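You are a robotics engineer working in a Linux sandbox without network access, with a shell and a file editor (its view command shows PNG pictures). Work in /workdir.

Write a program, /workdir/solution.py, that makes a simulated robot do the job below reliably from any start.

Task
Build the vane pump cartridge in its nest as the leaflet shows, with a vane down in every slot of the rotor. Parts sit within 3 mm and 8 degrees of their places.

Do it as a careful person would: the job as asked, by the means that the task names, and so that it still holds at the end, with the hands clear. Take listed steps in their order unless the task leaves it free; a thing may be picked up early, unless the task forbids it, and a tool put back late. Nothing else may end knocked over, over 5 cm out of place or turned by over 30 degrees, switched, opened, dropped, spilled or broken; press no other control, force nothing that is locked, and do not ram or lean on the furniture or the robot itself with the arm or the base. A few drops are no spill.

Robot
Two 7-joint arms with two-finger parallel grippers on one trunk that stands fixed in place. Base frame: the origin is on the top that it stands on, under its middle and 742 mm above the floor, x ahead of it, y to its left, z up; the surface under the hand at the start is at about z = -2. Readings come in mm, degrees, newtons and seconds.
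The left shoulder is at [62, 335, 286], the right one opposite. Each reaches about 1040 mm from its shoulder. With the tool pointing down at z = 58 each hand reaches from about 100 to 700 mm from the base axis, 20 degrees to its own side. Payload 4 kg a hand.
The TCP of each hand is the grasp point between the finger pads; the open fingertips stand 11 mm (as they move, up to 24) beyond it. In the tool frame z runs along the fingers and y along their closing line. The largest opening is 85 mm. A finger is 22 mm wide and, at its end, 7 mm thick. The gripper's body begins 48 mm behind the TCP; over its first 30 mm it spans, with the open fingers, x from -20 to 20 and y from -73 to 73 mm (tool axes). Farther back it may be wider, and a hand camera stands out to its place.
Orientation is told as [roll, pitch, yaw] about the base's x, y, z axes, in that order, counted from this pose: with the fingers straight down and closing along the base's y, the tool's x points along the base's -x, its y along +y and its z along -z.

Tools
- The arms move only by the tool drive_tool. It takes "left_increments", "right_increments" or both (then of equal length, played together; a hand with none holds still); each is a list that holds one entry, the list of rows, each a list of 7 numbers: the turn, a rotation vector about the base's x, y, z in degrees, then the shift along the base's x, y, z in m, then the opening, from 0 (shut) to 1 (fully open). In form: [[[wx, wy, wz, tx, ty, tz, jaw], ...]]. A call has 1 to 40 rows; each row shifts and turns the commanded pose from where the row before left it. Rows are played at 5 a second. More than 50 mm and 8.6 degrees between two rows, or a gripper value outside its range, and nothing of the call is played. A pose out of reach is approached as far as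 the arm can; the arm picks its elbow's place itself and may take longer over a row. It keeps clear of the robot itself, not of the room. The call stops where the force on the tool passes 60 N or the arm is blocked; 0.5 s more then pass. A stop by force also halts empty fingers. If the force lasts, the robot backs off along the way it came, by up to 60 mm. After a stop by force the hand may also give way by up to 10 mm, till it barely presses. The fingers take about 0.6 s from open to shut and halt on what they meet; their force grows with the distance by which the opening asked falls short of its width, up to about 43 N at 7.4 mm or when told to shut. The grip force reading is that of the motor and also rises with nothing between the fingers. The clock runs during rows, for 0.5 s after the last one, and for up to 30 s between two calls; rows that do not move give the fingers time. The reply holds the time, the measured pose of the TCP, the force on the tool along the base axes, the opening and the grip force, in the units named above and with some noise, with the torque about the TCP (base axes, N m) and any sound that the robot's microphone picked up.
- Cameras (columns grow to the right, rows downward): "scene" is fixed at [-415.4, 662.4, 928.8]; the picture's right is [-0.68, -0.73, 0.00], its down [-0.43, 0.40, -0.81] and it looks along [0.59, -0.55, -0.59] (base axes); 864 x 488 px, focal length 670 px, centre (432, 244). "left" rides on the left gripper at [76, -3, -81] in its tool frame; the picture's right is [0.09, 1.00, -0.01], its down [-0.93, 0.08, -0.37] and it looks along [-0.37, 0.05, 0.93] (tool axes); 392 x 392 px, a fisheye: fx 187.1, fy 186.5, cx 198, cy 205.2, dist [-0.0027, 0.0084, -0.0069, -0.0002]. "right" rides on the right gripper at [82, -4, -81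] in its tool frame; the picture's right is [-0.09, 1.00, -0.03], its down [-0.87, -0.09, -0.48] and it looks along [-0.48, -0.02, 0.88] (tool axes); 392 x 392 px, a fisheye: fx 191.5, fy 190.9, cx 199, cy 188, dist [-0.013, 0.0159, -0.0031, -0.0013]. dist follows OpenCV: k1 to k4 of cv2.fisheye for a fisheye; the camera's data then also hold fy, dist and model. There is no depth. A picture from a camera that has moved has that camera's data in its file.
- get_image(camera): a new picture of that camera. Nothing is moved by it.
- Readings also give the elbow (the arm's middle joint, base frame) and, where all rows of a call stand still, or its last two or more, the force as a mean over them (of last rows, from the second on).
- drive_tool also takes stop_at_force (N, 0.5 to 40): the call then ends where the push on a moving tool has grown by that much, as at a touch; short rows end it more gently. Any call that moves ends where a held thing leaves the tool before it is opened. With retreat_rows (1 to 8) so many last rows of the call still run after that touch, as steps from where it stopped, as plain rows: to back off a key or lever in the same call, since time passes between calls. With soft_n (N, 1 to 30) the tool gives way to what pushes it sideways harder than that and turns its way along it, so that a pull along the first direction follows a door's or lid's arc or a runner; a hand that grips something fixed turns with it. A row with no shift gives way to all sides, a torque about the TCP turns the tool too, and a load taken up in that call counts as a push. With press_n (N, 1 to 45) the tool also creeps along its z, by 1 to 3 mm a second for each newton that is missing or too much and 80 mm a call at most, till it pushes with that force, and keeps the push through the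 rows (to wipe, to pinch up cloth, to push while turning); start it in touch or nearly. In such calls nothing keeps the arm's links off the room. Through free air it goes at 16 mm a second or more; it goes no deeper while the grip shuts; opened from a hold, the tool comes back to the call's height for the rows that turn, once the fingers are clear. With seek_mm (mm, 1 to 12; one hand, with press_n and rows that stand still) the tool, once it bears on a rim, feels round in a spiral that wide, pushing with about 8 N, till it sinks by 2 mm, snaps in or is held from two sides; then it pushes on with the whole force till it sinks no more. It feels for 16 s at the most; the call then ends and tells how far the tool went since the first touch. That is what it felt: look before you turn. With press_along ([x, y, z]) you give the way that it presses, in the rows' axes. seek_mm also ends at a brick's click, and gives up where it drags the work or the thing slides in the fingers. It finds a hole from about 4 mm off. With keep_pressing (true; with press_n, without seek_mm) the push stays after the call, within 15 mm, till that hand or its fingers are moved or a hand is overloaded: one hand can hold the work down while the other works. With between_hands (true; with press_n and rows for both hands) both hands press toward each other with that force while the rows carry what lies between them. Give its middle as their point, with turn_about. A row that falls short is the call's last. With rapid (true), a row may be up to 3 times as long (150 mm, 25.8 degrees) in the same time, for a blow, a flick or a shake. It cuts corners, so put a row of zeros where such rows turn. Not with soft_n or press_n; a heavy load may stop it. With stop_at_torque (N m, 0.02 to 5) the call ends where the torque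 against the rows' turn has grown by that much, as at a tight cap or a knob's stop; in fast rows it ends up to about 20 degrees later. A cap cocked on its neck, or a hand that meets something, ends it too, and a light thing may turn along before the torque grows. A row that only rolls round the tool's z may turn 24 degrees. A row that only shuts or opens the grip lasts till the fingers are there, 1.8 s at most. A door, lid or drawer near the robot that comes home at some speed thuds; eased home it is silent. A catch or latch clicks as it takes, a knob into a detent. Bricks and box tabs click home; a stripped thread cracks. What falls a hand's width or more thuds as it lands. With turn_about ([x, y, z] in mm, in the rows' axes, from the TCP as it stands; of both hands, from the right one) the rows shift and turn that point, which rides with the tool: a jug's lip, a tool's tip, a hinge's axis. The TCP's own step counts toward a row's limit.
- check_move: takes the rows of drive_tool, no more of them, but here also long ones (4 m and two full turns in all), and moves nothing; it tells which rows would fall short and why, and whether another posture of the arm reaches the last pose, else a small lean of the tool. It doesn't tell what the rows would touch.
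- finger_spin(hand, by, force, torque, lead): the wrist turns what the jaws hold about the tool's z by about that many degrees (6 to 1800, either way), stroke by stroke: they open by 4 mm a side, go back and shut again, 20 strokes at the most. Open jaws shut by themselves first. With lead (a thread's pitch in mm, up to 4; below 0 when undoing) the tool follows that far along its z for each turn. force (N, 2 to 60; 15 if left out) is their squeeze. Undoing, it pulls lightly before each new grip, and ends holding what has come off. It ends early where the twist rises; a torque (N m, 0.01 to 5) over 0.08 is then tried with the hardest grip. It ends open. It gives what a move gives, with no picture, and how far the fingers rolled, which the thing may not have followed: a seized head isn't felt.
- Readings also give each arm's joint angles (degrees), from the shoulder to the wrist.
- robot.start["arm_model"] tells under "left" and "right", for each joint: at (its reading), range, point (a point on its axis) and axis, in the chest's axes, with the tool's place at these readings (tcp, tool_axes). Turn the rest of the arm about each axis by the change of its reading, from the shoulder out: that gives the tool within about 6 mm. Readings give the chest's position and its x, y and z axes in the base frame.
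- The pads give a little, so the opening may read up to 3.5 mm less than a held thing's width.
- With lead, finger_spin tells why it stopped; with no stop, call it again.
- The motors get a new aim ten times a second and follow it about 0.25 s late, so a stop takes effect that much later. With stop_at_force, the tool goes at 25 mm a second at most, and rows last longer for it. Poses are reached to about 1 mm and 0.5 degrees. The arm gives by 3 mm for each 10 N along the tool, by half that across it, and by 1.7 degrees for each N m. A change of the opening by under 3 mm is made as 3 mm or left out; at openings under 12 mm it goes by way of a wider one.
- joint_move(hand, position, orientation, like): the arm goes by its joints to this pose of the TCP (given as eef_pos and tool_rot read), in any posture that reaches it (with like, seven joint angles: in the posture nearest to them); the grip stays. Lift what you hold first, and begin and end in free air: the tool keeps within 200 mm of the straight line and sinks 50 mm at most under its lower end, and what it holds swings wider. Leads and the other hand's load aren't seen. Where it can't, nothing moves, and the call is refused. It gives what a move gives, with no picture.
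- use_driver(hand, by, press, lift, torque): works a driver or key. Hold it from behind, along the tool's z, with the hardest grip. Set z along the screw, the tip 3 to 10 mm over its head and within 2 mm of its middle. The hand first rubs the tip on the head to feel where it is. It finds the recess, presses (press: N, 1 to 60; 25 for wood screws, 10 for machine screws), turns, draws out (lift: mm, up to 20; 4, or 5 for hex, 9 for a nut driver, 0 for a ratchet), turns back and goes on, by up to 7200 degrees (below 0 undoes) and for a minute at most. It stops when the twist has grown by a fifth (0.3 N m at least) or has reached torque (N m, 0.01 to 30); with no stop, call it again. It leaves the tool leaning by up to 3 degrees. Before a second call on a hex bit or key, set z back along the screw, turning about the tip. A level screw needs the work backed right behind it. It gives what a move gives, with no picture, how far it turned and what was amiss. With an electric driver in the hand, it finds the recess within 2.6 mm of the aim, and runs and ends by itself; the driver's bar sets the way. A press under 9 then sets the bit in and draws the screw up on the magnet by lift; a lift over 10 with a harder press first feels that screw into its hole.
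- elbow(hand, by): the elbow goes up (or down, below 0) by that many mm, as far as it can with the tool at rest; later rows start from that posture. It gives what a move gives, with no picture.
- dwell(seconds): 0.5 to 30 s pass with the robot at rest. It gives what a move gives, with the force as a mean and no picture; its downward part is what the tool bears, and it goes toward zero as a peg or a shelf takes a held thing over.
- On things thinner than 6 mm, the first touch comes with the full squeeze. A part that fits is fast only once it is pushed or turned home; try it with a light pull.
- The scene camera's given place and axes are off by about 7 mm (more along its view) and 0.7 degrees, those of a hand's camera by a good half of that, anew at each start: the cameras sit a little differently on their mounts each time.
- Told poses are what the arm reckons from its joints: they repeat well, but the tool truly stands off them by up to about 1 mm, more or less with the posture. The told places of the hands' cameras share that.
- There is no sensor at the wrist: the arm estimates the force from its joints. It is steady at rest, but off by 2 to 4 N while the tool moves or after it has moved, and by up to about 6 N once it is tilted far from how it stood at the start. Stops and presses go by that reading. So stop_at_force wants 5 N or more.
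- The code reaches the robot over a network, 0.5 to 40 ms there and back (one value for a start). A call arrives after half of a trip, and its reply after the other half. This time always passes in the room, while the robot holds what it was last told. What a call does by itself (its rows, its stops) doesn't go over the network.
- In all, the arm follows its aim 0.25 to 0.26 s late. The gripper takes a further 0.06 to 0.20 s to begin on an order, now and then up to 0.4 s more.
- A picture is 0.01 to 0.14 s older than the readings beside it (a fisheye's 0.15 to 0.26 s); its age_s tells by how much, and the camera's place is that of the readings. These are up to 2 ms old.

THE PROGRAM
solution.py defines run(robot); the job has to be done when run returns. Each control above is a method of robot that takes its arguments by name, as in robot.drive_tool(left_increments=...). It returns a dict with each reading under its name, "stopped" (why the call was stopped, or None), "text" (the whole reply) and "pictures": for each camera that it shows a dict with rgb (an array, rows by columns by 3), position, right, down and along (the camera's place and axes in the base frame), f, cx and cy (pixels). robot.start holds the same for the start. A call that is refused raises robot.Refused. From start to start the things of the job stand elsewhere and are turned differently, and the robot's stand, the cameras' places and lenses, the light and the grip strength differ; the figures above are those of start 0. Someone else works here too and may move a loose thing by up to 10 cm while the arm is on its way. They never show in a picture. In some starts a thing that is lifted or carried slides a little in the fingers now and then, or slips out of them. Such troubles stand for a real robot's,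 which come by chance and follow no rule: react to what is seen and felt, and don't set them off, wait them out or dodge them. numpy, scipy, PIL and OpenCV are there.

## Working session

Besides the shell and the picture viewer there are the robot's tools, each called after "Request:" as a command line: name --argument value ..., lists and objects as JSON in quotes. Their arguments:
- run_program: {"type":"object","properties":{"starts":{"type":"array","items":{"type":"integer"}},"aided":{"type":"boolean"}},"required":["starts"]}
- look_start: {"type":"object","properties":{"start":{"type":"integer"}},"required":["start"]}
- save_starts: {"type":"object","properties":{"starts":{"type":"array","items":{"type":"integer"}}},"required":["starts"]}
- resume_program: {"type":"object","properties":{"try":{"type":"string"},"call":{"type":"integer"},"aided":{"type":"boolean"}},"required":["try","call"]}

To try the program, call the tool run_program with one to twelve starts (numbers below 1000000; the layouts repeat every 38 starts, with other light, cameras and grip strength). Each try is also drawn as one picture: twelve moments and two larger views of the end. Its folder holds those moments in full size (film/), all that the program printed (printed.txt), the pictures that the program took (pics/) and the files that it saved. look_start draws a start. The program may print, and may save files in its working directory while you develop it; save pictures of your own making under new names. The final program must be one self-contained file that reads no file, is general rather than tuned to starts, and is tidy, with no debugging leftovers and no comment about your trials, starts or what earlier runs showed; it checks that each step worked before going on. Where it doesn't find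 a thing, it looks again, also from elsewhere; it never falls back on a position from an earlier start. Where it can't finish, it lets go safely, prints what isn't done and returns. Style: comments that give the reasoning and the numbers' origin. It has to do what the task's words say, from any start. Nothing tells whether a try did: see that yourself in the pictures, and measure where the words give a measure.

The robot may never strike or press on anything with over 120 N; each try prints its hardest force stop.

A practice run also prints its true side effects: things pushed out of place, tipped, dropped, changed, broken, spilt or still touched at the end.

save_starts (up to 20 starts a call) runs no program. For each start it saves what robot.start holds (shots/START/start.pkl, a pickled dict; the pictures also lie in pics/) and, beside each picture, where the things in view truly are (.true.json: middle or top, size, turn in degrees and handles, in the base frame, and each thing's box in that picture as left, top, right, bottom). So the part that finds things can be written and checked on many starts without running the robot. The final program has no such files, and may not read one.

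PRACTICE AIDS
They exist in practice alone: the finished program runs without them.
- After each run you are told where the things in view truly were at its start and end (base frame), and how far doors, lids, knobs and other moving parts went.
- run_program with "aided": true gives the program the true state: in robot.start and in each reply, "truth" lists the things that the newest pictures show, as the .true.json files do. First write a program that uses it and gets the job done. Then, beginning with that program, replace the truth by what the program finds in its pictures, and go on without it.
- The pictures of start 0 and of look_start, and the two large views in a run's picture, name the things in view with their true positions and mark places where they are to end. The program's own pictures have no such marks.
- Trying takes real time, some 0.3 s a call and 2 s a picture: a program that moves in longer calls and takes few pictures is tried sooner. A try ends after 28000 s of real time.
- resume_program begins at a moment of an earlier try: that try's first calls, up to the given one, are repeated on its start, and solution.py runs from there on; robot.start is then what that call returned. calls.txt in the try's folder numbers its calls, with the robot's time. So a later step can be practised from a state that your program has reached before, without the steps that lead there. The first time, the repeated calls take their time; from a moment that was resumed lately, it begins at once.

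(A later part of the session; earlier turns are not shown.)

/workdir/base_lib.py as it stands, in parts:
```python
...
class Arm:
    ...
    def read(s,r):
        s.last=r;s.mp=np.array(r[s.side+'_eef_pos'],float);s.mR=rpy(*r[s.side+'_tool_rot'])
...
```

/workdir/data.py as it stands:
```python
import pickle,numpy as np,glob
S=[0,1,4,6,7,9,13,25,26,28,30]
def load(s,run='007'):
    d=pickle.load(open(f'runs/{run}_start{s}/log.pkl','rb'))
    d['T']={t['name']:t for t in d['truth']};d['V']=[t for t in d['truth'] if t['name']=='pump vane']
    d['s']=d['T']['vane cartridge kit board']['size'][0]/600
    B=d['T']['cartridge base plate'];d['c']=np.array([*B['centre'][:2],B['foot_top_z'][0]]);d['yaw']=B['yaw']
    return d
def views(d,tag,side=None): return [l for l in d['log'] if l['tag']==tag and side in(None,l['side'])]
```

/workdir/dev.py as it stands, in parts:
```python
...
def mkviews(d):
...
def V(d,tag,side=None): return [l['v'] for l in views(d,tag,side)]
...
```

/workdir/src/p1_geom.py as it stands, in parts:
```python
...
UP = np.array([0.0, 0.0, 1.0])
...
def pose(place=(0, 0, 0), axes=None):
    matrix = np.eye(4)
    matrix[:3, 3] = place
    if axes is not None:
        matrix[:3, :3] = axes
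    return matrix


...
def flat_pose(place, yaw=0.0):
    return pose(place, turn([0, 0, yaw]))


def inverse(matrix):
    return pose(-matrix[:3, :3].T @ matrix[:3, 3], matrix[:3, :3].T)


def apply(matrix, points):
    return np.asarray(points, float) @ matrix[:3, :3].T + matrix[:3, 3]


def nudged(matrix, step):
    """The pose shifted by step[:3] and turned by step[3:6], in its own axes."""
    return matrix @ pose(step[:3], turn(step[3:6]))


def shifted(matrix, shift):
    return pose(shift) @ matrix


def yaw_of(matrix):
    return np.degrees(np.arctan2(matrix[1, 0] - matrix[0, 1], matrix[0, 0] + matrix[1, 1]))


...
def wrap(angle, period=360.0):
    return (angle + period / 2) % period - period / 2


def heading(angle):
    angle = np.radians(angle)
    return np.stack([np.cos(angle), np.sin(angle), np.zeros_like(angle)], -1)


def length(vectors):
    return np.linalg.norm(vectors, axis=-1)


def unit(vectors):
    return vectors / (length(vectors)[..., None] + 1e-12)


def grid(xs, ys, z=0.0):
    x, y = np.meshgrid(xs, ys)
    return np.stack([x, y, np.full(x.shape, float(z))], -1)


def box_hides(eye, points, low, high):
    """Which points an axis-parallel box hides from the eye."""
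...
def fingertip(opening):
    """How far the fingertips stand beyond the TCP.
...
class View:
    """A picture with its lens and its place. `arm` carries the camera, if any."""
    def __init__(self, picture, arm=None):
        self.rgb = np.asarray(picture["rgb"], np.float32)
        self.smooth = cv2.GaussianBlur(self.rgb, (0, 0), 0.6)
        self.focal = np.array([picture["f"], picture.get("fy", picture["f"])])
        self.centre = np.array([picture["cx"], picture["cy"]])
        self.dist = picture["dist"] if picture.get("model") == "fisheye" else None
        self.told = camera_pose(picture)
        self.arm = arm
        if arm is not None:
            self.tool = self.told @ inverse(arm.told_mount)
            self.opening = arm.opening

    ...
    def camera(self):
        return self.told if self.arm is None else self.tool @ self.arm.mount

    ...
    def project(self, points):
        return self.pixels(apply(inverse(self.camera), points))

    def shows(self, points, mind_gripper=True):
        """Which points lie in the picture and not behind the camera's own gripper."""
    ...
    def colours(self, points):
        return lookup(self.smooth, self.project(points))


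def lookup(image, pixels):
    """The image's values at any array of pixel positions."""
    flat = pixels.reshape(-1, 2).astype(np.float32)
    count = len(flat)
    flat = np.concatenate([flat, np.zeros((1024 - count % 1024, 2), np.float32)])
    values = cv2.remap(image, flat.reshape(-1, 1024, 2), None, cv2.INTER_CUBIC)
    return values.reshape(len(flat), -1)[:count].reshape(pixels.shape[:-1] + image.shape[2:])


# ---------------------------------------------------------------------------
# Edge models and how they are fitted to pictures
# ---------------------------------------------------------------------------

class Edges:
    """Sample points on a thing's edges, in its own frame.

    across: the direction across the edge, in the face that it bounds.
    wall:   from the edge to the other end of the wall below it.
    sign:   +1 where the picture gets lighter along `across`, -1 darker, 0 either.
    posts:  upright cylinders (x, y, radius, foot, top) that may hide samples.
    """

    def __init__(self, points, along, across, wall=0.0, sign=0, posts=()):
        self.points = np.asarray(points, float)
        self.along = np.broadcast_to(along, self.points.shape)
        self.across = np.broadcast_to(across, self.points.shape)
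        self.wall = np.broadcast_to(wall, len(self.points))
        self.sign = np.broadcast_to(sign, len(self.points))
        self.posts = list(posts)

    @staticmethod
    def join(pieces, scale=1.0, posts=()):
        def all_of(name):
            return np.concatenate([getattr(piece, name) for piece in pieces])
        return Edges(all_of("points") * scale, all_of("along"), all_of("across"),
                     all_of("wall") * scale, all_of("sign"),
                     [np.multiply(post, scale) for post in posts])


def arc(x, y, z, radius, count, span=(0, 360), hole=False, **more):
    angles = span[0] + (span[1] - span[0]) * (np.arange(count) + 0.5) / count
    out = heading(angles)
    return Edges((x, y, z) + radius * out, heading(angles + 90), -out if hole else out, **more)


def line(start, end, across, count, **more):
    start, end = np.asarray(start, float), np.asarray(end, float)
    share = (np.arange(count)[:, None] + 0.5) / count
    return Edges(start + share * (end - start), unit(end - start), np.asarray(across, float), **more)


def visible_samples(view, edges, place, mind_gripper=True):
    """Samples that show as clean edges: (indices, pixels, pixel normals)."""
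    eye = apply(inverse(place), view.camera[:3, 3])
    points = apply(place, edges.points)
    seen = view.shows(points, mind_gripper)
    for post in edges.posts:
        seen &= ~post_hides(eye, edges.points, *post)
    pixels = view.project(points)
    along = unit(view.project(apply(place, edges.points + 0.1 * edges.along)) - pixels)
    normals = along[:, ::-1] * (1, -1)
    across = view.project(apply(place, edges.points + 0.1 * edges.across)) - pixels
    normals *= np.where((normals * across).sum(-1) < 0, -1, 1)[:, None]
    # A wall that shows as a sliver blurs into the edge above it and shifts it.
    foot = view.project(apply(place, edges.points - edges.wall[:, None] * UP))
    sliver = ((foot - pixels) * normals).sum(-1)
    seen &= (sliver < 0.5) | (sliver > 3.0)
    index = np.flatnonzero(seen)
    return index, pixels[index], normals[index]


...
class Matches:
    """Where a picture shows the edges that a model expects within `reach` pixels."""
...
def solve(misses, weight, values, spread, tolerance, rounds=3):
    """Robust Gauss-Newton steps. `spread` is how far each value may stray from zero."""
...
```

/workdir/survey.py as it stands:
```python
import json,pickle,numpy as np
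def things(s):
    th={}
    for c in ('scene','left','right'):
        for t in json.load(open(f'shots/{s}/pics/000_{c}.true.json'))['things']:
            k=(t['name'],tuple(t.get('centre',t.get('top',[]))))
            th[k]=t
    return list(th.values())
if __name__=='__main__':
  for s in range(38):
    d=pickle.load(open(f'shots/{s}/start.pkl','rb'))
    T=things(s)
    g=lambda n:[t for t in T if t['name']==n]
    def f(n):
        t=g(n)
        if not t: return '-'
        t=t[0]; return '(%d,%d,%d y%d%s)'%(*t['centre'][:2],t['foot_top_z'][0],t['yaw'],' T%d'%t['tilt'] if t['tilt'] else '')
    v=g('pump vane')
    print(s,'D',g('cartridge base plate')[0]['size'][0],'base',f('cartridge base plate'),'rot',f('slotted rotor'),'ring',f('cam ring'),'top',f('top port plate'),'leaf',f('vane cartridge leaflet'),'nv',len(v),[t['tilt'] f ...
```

View /workdir/v/a.png

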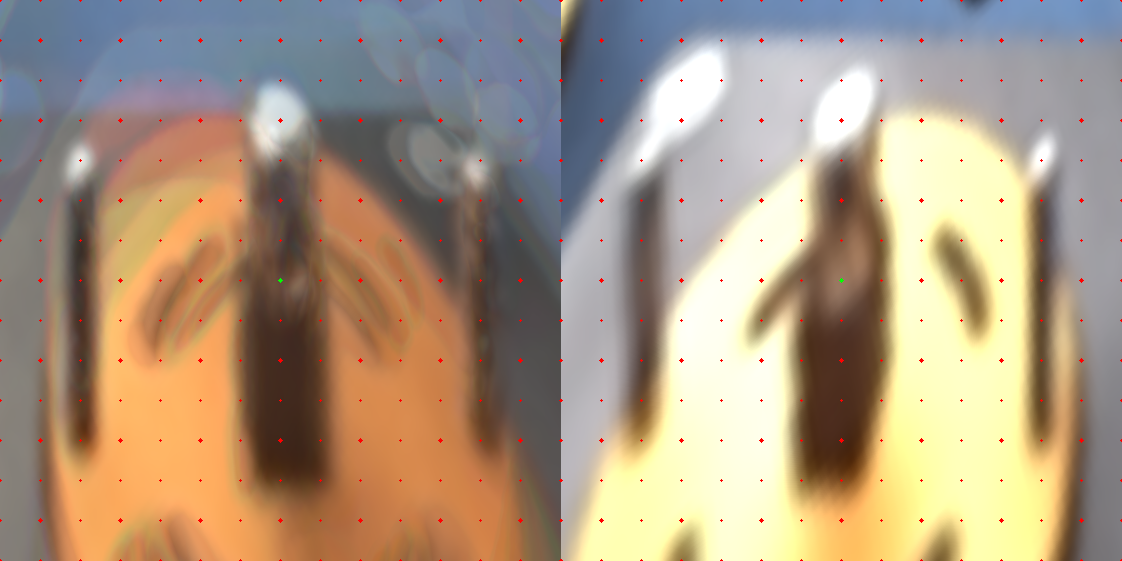

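```bash
cd /workdir
python3 - <<'E'
import re
p='/workdir/src/p1_geom.py';s=open(p).read()
s=s.replace('''        self.arm = arm
        if arm is not None:''','''        self.arm = arm
        self.fields = {}
        if arm is not None:''')
s=s.replace('''        return lookup(self.smooth, self.project(points))


def lookup(image, pixels):''','''        return lookup(self.smooth, self.project(points))

    def edge_match(self, points, along, blur):
        """From -1 to 1: how well the picture shows edges through the points along `along`."""
        if blur not in self.fields:
            self.fields[blur] = cv2.GaussianBlur(edge_field(self.smooth), (0, 0), blur)
        pixels = self.project(points)
        x, y = np.moveaxis(unit(self.project(points + 0.1 * along) - pixels), -1, 0)
        field = lookup(self.fields[blur], pixels, cv2.INTER_LINEAR)
        return field[..., 0] * (y * y - x * x) - field[..., 1] * 2 * x * y


def edge_field(rgb):
    """The gradient's direction as a doubled angle, so that both signs count alike.

    Its length levels off, so that a faint edge counts nearly as much as a stark one.
    """
    dx, dy = (cv2.Scharr(rgb, cv2.CV_32F, *order) / 32 for order in ((1, 0), (0, 1)))
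    field = np.stack([(dx * dx - dy * dy).mean(-1), (2 * dx * dy).mean(-1)], -1)
    strength = np.sqrt(length(field))[..., None]
    return field / (strength * strength + 6 * strength + 6)


def lookup(image, pixels, how=cv2.INTER_CUBIC):''')
s=s.replace("None, cv2.INTER_CUBIC)","None, how)")
s=s.replace('''that may hide samples.
''','''that may hide samples.
    boxes:  likewise, boxes (low corner, high corner).
''')
s=s.replace("sign=0, posts=()):","sign=0, posts=(), boxes=()):").replace("        self.posts = list(posts)\n","        self.posts, self.boxes = list(posts), list(boxes)\n")
s=s.replace("def join(pieces, scale=1.0, posts=()):","def join(pieces, scale=1.0, posts=(), boxes=()):").replace("for post in posts])","for post in posts],\n                     [np.multiply(box, scale) for box in boxes])")
s=s.replace('''edges.points, *post)
''','''edges.points, *post)
    for box in edges.boxes:
        seen &= ~box_hides(eye, edges.points, *box)
''')
s+='''

def match_scores(view, edges, start, steps, blur, mind_gripper=True):
    """The mean edge match of a model at the start pose nudged by each of the steps."""
    index = visible_samples(view, edges, start, mind_gripper)[0]
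    if len(index) < 4:
        return np.zeros(len(steps))
    turns = Rotation.from_rotvec(steps[:, 3:], degrees=True).as_matrix().transpose(0, 2, 1)
    points = apply(start, edges.points[index] @ turns + steps[:, None, :3])
    along = edges.along[index] @ turns @ start[:3, :3].T
    return view.edge_match(points, along, blur).mean(-1)


def search_pose(views, edges, start, spread, blurs=(1.5, 1.0, 0.7, 0.4, 0.4, 0.4)):
    """Narrow down on the best matching pose by sampling: (pose, score in each view).

    Unlike fit_pose it is not caught by the wrong one of two close, parallel edges.
    """
    random = np.random.default_rng(0)
    spread = np.array(spread, float)
    for blur in blurs:
        steps = random.standard_normal((300, 6)) * spread
        scores = sum(match_scores(view, edges, start, steps, blur) for view in views)
        best = steps[np.argsort(-scores)[:15]]
        start = nudged(start, best[:8].mean(0))
        spread = 0.8 * best.std(0) + 0.15 * spread
    still = np.zeros((1, 6))
    return start, np.array([match_scores(view, edges, start, still, blurs[-1])[0] for view in views])
'''
open(p,'w').write(s)
E
cat > src/p2_models.py <<'E'


# ---------------------------------------------------------------------------
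# The kit. Sizes are measured from pictures, for a kit of scale 1 (board 600 mm
# long); the scale is found anew each time. The nest's frame has its origin on
# the board under the shaft, x through the dowels toward the vane racks and y
# toward the leaflet. A round part's origin is the middle of its underside.
# ---------------------------------------------------------------------------

BOARD_X, BOARD_Y, BOARD_THICK = (-300, 300), (-185, 95), 12
NEST_HALF, NEST_TOP = (50, 43), 10
BOLTS = [(x, y) for x in (-42, 42) for y in (-35, 35)]
RADIUS = 29                       # base plate, cam ring and top plate
PLATE_TOP, ROTOR_TOP = 16, 40     # rotor and ring stand on the base plate
PART_HEIGHT = 24
DOWEL_AT, DOWEL_RADIUS, DOWEL_TOP = 24.8, 1.9, 50
SHAFT_RADIUS, SHAFT_TOP = 4.2, 56
ROTOR_RADIUS, HUB_RADIUS, FLANGE_TOP = 19.8, 13.5, 12
SLOT_ANGLES = 22.5 + 45 * np.arange(8)
SLOT_ROOT, SLOT_HALF = 9.0, 1.67
VANE = np.array([10.15, 2.6, 23.6])   # its frame has the origin in its middle
RACKS = [(177.5, 0), (177.5, -80)]
RACK_HALF, RACK_TOP = (85.6, 13.1), 7.3
RACK_SLOTS = [(x, y) for _, y in RACKS for x in (110, 155, 200, 245)]

# Shaft and dowels, with a margin for blur, as they hide what lies behind them.
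PINS = [(0, 0, 7.5, PLATE_TOP, SHAFT_TOP + 1)] + [
    (x, 0, 3.5, PLATE_TOP, DOWEL_TOP + 1) for x in (-DOWEL_AT, DOWEL_AT)]


def bore_radius(angle):
    """The cam ring's bore is oval, and narrowest toward the dowels."""
    return 21.52 - 1.17 * np.cos(np.radians(2 * angle))


def bolt_pieces():
    return [arc(x, y, 10.8, 5.25, 12, sign=-1) for x, y in BOLTS]


def port_pieces():
    """The four dark kidney ports of the base plate."""
    pieces = []
    for middle in (45, 135, 225, 315):
        for side in (1, -1):
            pieces.append(arc(0, 0, PLATE_TOP, 16.95 + side * 1.73, 6,
                              (middle - 16, middle + 16), sign=side))
            x, y, _ = 16.95 * heading(middle + side * 16.2)
            end = middle + side * 106.2
            pieces.append(arc(x, y, PLATE_TOP, 1.73, 3, (end - 50, end + 50), sign=1))
    return pieces


def rotor_pieces(z=PART_HEIGHT, slots=range(8)):
    pieces = []
    for angle in SLOT_ANGLES[list(slots)]:
        out, aside = heading(angle), heading(angle + 90)
        for side in (1, -1):
            flank = side * SLOT_HALF * aside + z * UP
            pieces.append(line(flank + 10.5 * out, flank + 18 * out, -side * aside, 5))
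        root = SLOT_ROOT * out + z * UP
        pieces.append(line(root - 0.6 * aside, root + 0.6 * aside, out, 2))
    return pieces


def nest_edges(scale):
    heads = [(x, y, 4.6, 11, 15) for x, y in BOLTS]
    return Edges.join(bolt_pieces() + port_pieces(), scale, PINS + heads)


def rotor_edges(scale):
    pieces = rotor_pieces()
    for angle in np.arange(0.0, 360, 45):
        pieces.append(arc(0, 0, PART_HEIGHT, 19.3, 5, (angle - 15, angle + 15), wall=PART_HEIGHT))
    for angle in np.arange(0.0, 360, 90):
        middle, aside = 4.78 * heading(angle) + PART_HEIGHT * UP, 3.5 * heading(angle + 90)
        pieces.append(line(middle - aside, middle + aside, -heading(angle), 6, sign=-1))
    return Edges.join(pieces, scale)


def ring_edges(scale):
    angles = np.arange(0, 360, 7.5)
    bore = Edges(heading(angles) * bore_radius(angles)[:, None] + PART_HEIGHT * UP,
                 heading(angles + 90), -heading(angles), wall=PART_HEIGHT)
    holes = [arc(x, 0, PART_HEIGHT, 2.0, 12, hole=True, sign=-1) for x in (-DOWEL_AT, DOWEL_AT)]
    return Edges.join([arc(0, 0, PART_HEIGHT, 28.74, 60, wall=PART_HEIGHT), bore] + holes, scale)


def cover_edges(scale):
    holes = [arc(x, 0, FLANGE_TOP, 2.2, 12, hole=True, sign=-1) for x in (-DOWEL_AT, DOWEL_AT)]
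    rim = arc(0, 0, FLANGE_TOP, 28.65, 60, wall=FLANGE_TOP)
    bore = arc(0, 0, PART_HEIGHT, 4.65, 20, hole=True, sign=-1)
    hub = (0, 0, HUB_RADIUS + 1, FLANGE_TOP, PART_HEIGHT - 0.1)
    return Edges.join([rim, bore] + holes, scale, [hub])


def block_edges(size, scale, hidden_foot=0.0):
    """The top and the upright edges of a block; its origin is in its middle."""
    half = np.asarray(size) / 2
    corners = [half * (x, y, 1) for x, y in ((1, 1), (-1, 1), (-1, -1), (1, -1))]
    pieces = []
    for corner, after in zip(corners, corners[1:] + corners[:1]):
        inset = 0.6 * unit(after - corner)
        count = int(np.clip(length(after - corner) / 1.6, 3, 10))
        pieces.append(line(corner + inset, after - inset, unit((corner + after) * (1, 1, 0)), count))
        if size[2] - hidden_foot > 5:
            foot = corner - (size[2] - hidden_foot) * UP
            pieces.append(line(foot, corner - UP, unit(corner * (1, 1, 0)), 6))
    return Edges.join(pieces, scale, boxes=[(0.05 - half, half - 0.05)])


def finger_edges(opening):
    """The outline of the finger pads and of their grey backing, in the tool's frame."""
    if opening < 0.5:
        opening = -1.9  # shut on nothing, the pads press into each other
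    lines = [((11.12, 2.5, -3.4), (11.12, 5.5, -3.4), (0, 0, 1), 4, 0),
             ((11.12, 6.7, -34), (11.12, 6.7, -15), (0, 1, 0), 10, -1),
             ((7.08, 13.41, -31), (7.08, 13.41, -15), (0, 1, 0), 10, 1)]
    if opening > 30:  # the pads' inner faces show
        lines += [((-10.84, 0.14, -33), (-10.84, 0.14, -6), (-1, 0, 0), 10, 1),
                  ((-7, 0.14, 0), (7, 0.14, 0), (0, 0, 1), 8, 1),
                  ((11.12, 1.5, -34), (11.12, 1.5, -6), (0, 1, 0), 12, 1)]
    if opening < 60:
        lines.append(((7.08, 8.5, -6.58), (7.08, 10.5, -6.58), (0, 0, 1), 2, 1))
    tip = np.array([0, opening / 2, fingertip(opening)])
    return Edges.join([line((tip + start) * side, (tip + end) * side, np.multiply(across, side),
                            count, sign=sign)
                       for start, end, across, count, sign in lines
                       for side in ((1, 1, 1), (1, -1, 1))])
E
cat > src/p3_find.py <<'E'


# ---------------------------------------------------------------------------
# Finding things
# ---------------------------------------------------------------------------

def warmth(colours):
    """Red against blue, whatever the light: about -0.4 on the board, 0.8 on bronze."""
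    colours = np.maximum(colours, 0) + 8
    return np.log(colours[..., 0] / colours[..., 2])


def lightness(colours):
    return np.log(np.maximum(colours, 0).mean(-1) + 8)


def peaks(score, apart, count, least):
    """(row, column) of the highest local maxima."""
    tops = np.argwhere((score == ndimage.maximum_filter(score, apart)) & (score > least))
    return sorted(map(tuple, tops), key=lambda top: -score[top])[:count]


def spot_nest(view):
    """The nest by its colours: (score up to 1, pose, scale).

    It is a bronze disc on a grey block with four light bolts, on a blue board,
    with two white racks on one side. The board's top is within 10 mm of z = 8.
    """
    floor = grid(np.arange(60, 950, 3.0), np.arange(-900, 900, 3.0), 22)
    warm = np.where(view.shows(floor), np.clip(warmth(view.colours(floor)), -0.3, 0.6), 0)
    discs = ndimage.gaussian_filter(warm, 5) - ndimage.gaussian_filter(warm, 14)
    around = heading(np.arange(0, 360, 30.0))
    corners = np.array([(x, y, 0) for x in (-1, 1) for y in (-1, 1)])
    along_racks = np.arange(98, 260, 22.5)
    patches = dict(
        plate=22 * around + PLATE_TOP * UP,
        block=np.concatenate([corners * (x, y, 0) for x, y in ((43, 10), (43, 23), (29, 36), (10, 37))])
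        + NEST_TOP * UP,
        bolts=corners * (42, 35, 0) + 13 * UP,
        beside=np.concatenate([corners * (x, y, 0) for x, y in ((66, 10), (66, 40), (45, 58), (15, 58))]),
        racks=grid(along_racks, [-88, -72, -8, 8], RACK_TOP).reshape(-1, 3),
        lanes=grid(along_racks, [-115, -40, 38]).reshape(-1, 3),
        board=grid(np.arange(-240, 241, 60), [-130, -70, 70]).reshape(-1, 3))

    def scores(trials):
        """Trials are rows of x, y, yaw and scale."""
        turns = Rotation.from_rotvec(trials[:, 2:3] * UP, degrees=True).as_matrix()
        origins = np.c_[trials[:, :2], np.full(len(trials), 8.0)]
        seen = {name: view.colours(points @ turns.transpose(0, 2, 1) * trials[:, 3, None, None]
                                   + origins[:, None])
                for name, points in patches.items()}

        def excess(measure, first, second, plenty):
            base = np.median(measure(seen[second]), axis=1, keepdims=True)
            return np.tanh((measure(seen[first]) - base) / plenty).mean(1)

        return np.mean([excess(warmth, "plate", "block", 0.3), excess(warmth, "block", "beside", 0.15),
                        excess(lightness, "bolts", "block", 0.4), excess(lightness, "racks", "lanes", 0.3),
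                        -excess(warmth, "board", "block", 0.15)], 0)

    best = (0.0, None, 1.0)
    for row, column in peaks(discs, 15, 5, 0.1):
        trial = np.array([*floor[row, column, :2], 0, 1])
        for steps in (((-4, 0, 4), (-4, 0, 4), np.arange(0, 360, 5), (-0.08, 0, 0.08)),
                      ((-2, 0, 2), (-2, 0, 2), np.arange(-4, 5, 2), np.arange(-0.06, 0.07, 0.03)),
                      ((-1, 0, 1), (-1, 0, 1), (-1, 0, 1), (-0.015, 0, 0.015))):
            trials = trial + np.array(list(itertools.product(*steps)))
            score = scores(trials)
            trial = trials[score.argmax()]
        if score.max() > best[0]:
            best = (score.max(), flat_pose((*trial[:2], 8), trial[2]), trial[3])
    return best


def seat_camera(arm, views):
    """Roughly correct where the hand camera sits, from where it sees its own fingers."""
    arm.mount = arm.told_mount
    aside, ahead = np.arange(-10, 10.1, 1.25), np.arange(-20, 20.1, 2)
    shifts = np.array(list(itertools.product(aside, aside, ahead))) @ arm.told_mount[:3, :3].T
    steps = np.c_[-shifts, np.zeros_like(shifts)]
    scores = sum(match_scores(view, finger_edges(view.opening), view.tool, steps, 1.0, False)
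                 for view in views)
    arm.mount = shifted(arm.told_mount, shifts[scores.argmax()])


def calibrate(arm, views, nest, scale):
    """Fit the camera's seat, the nest's pose and the kit's scale to several views of the nest.

    The fingers tell where the camera sits, the steps between the views how it is
    turned and how far away, and so how large, the nest is. `nest` and `scale` need
    to be right only as the first view sees them.
    Returns (nest, scale, share of the nest's edges found).
    """
    eye, still = views[0].camera[:3, 3], np.zeros((1, 6))

    def at_depth(factor):
        return pose(eye + factor * (nest[:3, 3] - eye), nest[:3, :3]), scale * factor

    def agreement(factor):
        place, size = at_depth(factor)
        return sum(match_scores(view, nest_edges(size), place, still, 1.0)[0] for view in views)

    nest, scale = at_depth(max(np.arange(0.85, 1.15, 0.01), key=agreement))
    fingers = [finger_edges(view.opening) for view in views]
    unit_points = nest_edges(1.0).points

    def state(values):
        return nudged(arm.told_mount, values[:6]), nudged(nest, values[6:12]), scale + values[12] / 100

    values = np.zeros(13)
    values[:3] = apply(inverse(arm.told_mount), arm.mount[:3, 3])
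    spread = [4, 4, 8, 0.4, 0.4, 0.4, 5, 5, 5, 0.1, 0.1, 3, 5]
    for reach in (4, 3, 2, 2, 1.5, 1.5):
        arm.mount, place, size = state(values)
        on_nest = [Matches(view, nest_edges(size), place, reach) for view in views]
        on_fingers = [Matches(view, edges, view.tool, min(reach, 2.5), False)
                      for view, edges in zip(views, fingers)]

        def misses(trial):
            mount, place, size = state(trial)
            return np.concatenate(
                [m.misses(inverse(m.view.tool @ mount) @ place, unit_points * size) for m in on_nest]
                + [m.misses(inverse(mount), edges.points) for m, edges in zip(on_fingers, fingers)])

        weight = np.concatenate([m.weight for m in on_nest + on_fingers])
        values, left = solve(misses, weight, values, spread, 0.6 * reach)
    arm.mount, place, size = state(values)
    hits = np.abs(left) < 0.7
    split = sum(len(m.weight) for m in on_nest)
    share = min(hits[:split].sum() / max(1, sum(m.expected for m in on_nest)),
                hits[split:].sum() / max(1, sum(m.expected for m in on_fingers)))
    return flat_pose(place[:3, 3], yaw_of(place)), size, share
E
cat > t.py <<'E'
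from dev import *
from survey import things
import time
np.set_printoptions(precision=2,suppress=True,linewidth=200)
for s in range(38):
    d=pickle.load(open(f'shots/{s}/start.pkl','rb'));B=[t for t in things(s) if t['name']=='cartridge base plate'][0]
    o=''
    t0=time.time()
    for k in('scene','left','right'):
        sc,T,sz=spot_nest(View(d['pictures'][k]))
        o+=' | %.2f'%sc+(' %4.0f %4.0f'%(length(T[:2,3]-B['centre'][:2]),wrap(yaw_of(T)-B['yaw'])) if T is not None else '')
    print(s,o,'%.1fs'%(time.time()-t0))
for st in S:
    d=mkviews(load(st))
    for k,arm in d['arms'].items():
        vs=V(d,'nest',k)
        if len(vs)<8: continue
        vs=[vs[0]]+vs[3:7];f=V(d,'fing',k);t0=time.time()
        seat_camera(arm,vs[:2]+f[1:2]);m0=arm.mount[:3,3].copy();sc,T,sz=spot_nest(vs[0])
        T,sz,sh=calibrate(arm,vs+f[1:],T,sz)
        print(st,k,'%.2f'%sc,m0-arm.mount[:3,3],T[:3,3]-d['c'],'%.2f'%wrap(yaw_of(T)-d['yaw']),'%.4f'%(sz-d['s']),'%.2f'%sh,'%.1fs'%(time.time()-t0))
E
python3 t.py | tr -s ' '
```

```text
0 | 0.90 11 0 | 0.96 4 1 | 0.81 736 142 0.8s
1 | 0.95 2 1 | 0.93 3 1 | 0.93 5 1 0.8s
2 | 0.94 13 0 | 0.95 4 0 | 0.62 752 112 0.8s
3 | 0.96 14 2 | 0.96 5 2 | 0.97 4 1 0.8s
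4 | 0.96 18 1 | 0.96 2 -1 | 0.92 0 -0 0.8s
5 | 0.95 8 1 | 0.94 3 1 | 0.97 9 1 0.8s
6 | 0.96 6 2 | 0.91 13 0 | 0.84 8 0 0.8s
7 | 0.95 14 -0 | 0.84 4 -0 | 0.95 9 -0 0.8s
8 | 0.96 12 0 | 0.96 4 0 | 0.97 8 0 0.8s
9 | 0.95 12 0 | 0.96 6 0 | 0.91 15 1 0.7s
10 | 0.94 24 0 | 0.93 4 0 | 0.92 11 -1 0.7s
11 | 0.95 22 1 | 0.96 11 1 | 0.44 257 -155 0.8s
12 | 0.96 8 1 | 0.95 8 1 | 0.96 1 0 0.8s
13 | 0.95 7 1 | 0.83 1 0 | 0.77 11 -4 0.8s
14 | 0.94 13 -1 | 0.88 4 1 | 0.78 6 1 0.8s
15 | 0.94 6 0 | 0.91 2 1 | 0.94 8 1 0.8s
16 | 0.96 12 -0 | 0.82 1 1 | 0.56 309 151 0.8s
17 | 0.96 22 1 | 0.86 2 1 | 0.71 7 0 0.7s
18 | 0.93 6 0 | 0.91 2 0 | 0.95 4 0 0.8s
19 | 0.94 6 0 | 0.95 3 0 | 0.94 11 0 0.8s
20 | 0.96 9 0 | 0.98 4 1 | 0.98 2 0 0.8s
21 | 0.93 9 1 | 0.94 3 -0 | 0.91 12 1 0.8s
22 | 0.95 13 1 | 0.95 4 0 | 0.95 18 1 0.8s
23 | 0.94 8 1 | 0.94 4 0 | 0.93 1 0 0.8s
24 | 0.94 25 1 | 0.95 5 0 | 0.72 21 -5 0.8s
25 | 0.94 8 1 | 0.94 7 1 | 0.95 6 0 0.8s
26 | 0.90 9 -0 | 0.96 7 -0 | 0.95 10 -0 0.8s
27 | 0.94 5 1 | 0.93 15 1 | 0.96 15 0 0.8s
28 | 0.76 362 93 | 0.93 3 1 | 0.94 6 1 0.8s
29 | 0.96 20 0 | 0.95 5 0 | 0.94 5 0 0.8s
30 | 0.92 9 1 | 0.83 1 1 | 0.95 18 0 0.8s
31 | 0.97 6 0 | 0.96 5 1 | 0.96 19 1 0.8s
32 | 0.95 13 1 | 0.95 3 1 | 0.96 5 1 0.8s
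33 | 0.94 11 1 | 0.95 3 0 | 0.95 2 1 0.8s
34 | 0.96 8 0 | 0.95 7 -1 | 0.94 8 1 0.8s
35 | 0.92 14 1 | 0.96 7 1 | 0.97 6 1 0.8s
36 | 0.95 13 1 | 0.95 6 1 | 0.96 8 1 0.8s
37 | 0.94 7 1 | 0.95 7 1 | 0.91 9 -0 0.8s
0 left 0.77 [-0.62 -0.76 -0.6 ] [0.95 1.02 0.06] -0.36 0.0006 1.00 1.5s
0 right 0.82 [-0.31 0.63 -0.37] [-0.28 0.54 -0.28] -0.44 0.0004 1.00 1.3s
1 left 0.81 [ 0.12 -0.21 1.56] [0.62 0.1 1.17] -0.14 -0.0028 0.98 1.2s
1 right 0.84 [ 0.06 0.64 -1.03] [-0.32 0.86 0.66] -0.18 0.0007 0.99 1.3s
4 left 0.79 [-0.04 1.12 0.06] [-0.76 0.56 -0.21] -0.51 -0.0025 0.99 1.3s
4 right 0.87 [0.13 0.68 0.84] [ 0.26 -1.22 1.08] -0.46 -0.0018 1.00 1.3s
6 right 0.84 [0.17 0.67 0.16] [-1.25 -0.99 -0.51] -0.08 -0.0015 0.97 1.4s
7 left 0.79 [-0.1 -0.36 0.91] [-0.1 0.43 -0.3 ] -0.31 -0.0028 1.00 1.2s
7 right 0.90 [ 0.29 -0.24 -0.12] [0.13 0.36 0.07] -0.31 -0.0001 0.99 1.4s
9 left 0.80 [-0.73 0.69 -1.13] [0.76 0.23 0.44] -0.13 0.0030 1.00 1.2s
9 right 0.87 [-0.71 -1.54 0.77] [ 0.25 0.14 -0.28] -0.24 -0.0003 0.99 1.3s
13 left 0.92 [ 0.41 0.43 -0.98] [1.4 0.65 0.14] -0.32 0.0003 0.99 1.1s
13 right 0.82 [-0.2 -0.42 0.27] [ 0.61 -0.44 0.17] -0.49 0.0011 1.00 1.0s
25 left 0.86 [-0.54 -0.54 0.17] [ 0.17 0.94 -0.2 ] -0.29 -0.0003 1.00 1.4s
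25 right 0.88 [-0.19 0.51 0.11] [ 0.54 0.34 -0.37] -0.40 0.0029 0.99 1.3s
26 left 0.79 [0.2 0.96 0.77] [ 0.12 -0.49 -0.56] 0.35 0.0021 0.98 1.4s
26 right 0.90 [0.78 2. 1.23] [ 0.27 -0.21 0.02] 0.41 -0.0003 0.98 1.3s
28 left 0.85 [ 0.06 -0.21 2.19] [-0.19 0.14 0.91] 0.39 -0.0005 1.00 1.4s
28 right 0.91 [-0.17 -0.01 -0.81] [-0.02 0.09 0.01] 0.29 0.0014 0.99 1.4s
30 left 0.82 [-0.67 -0.57 -1.14] [ 0.75 -0.26 0.52] -0.13 -0.0010 0.99 1.3s
30 right 0.88 [-0.31 2.33 0.72] [0.76 0.52 0.76] 0.04 -0.0022 1.00 1.2s
```

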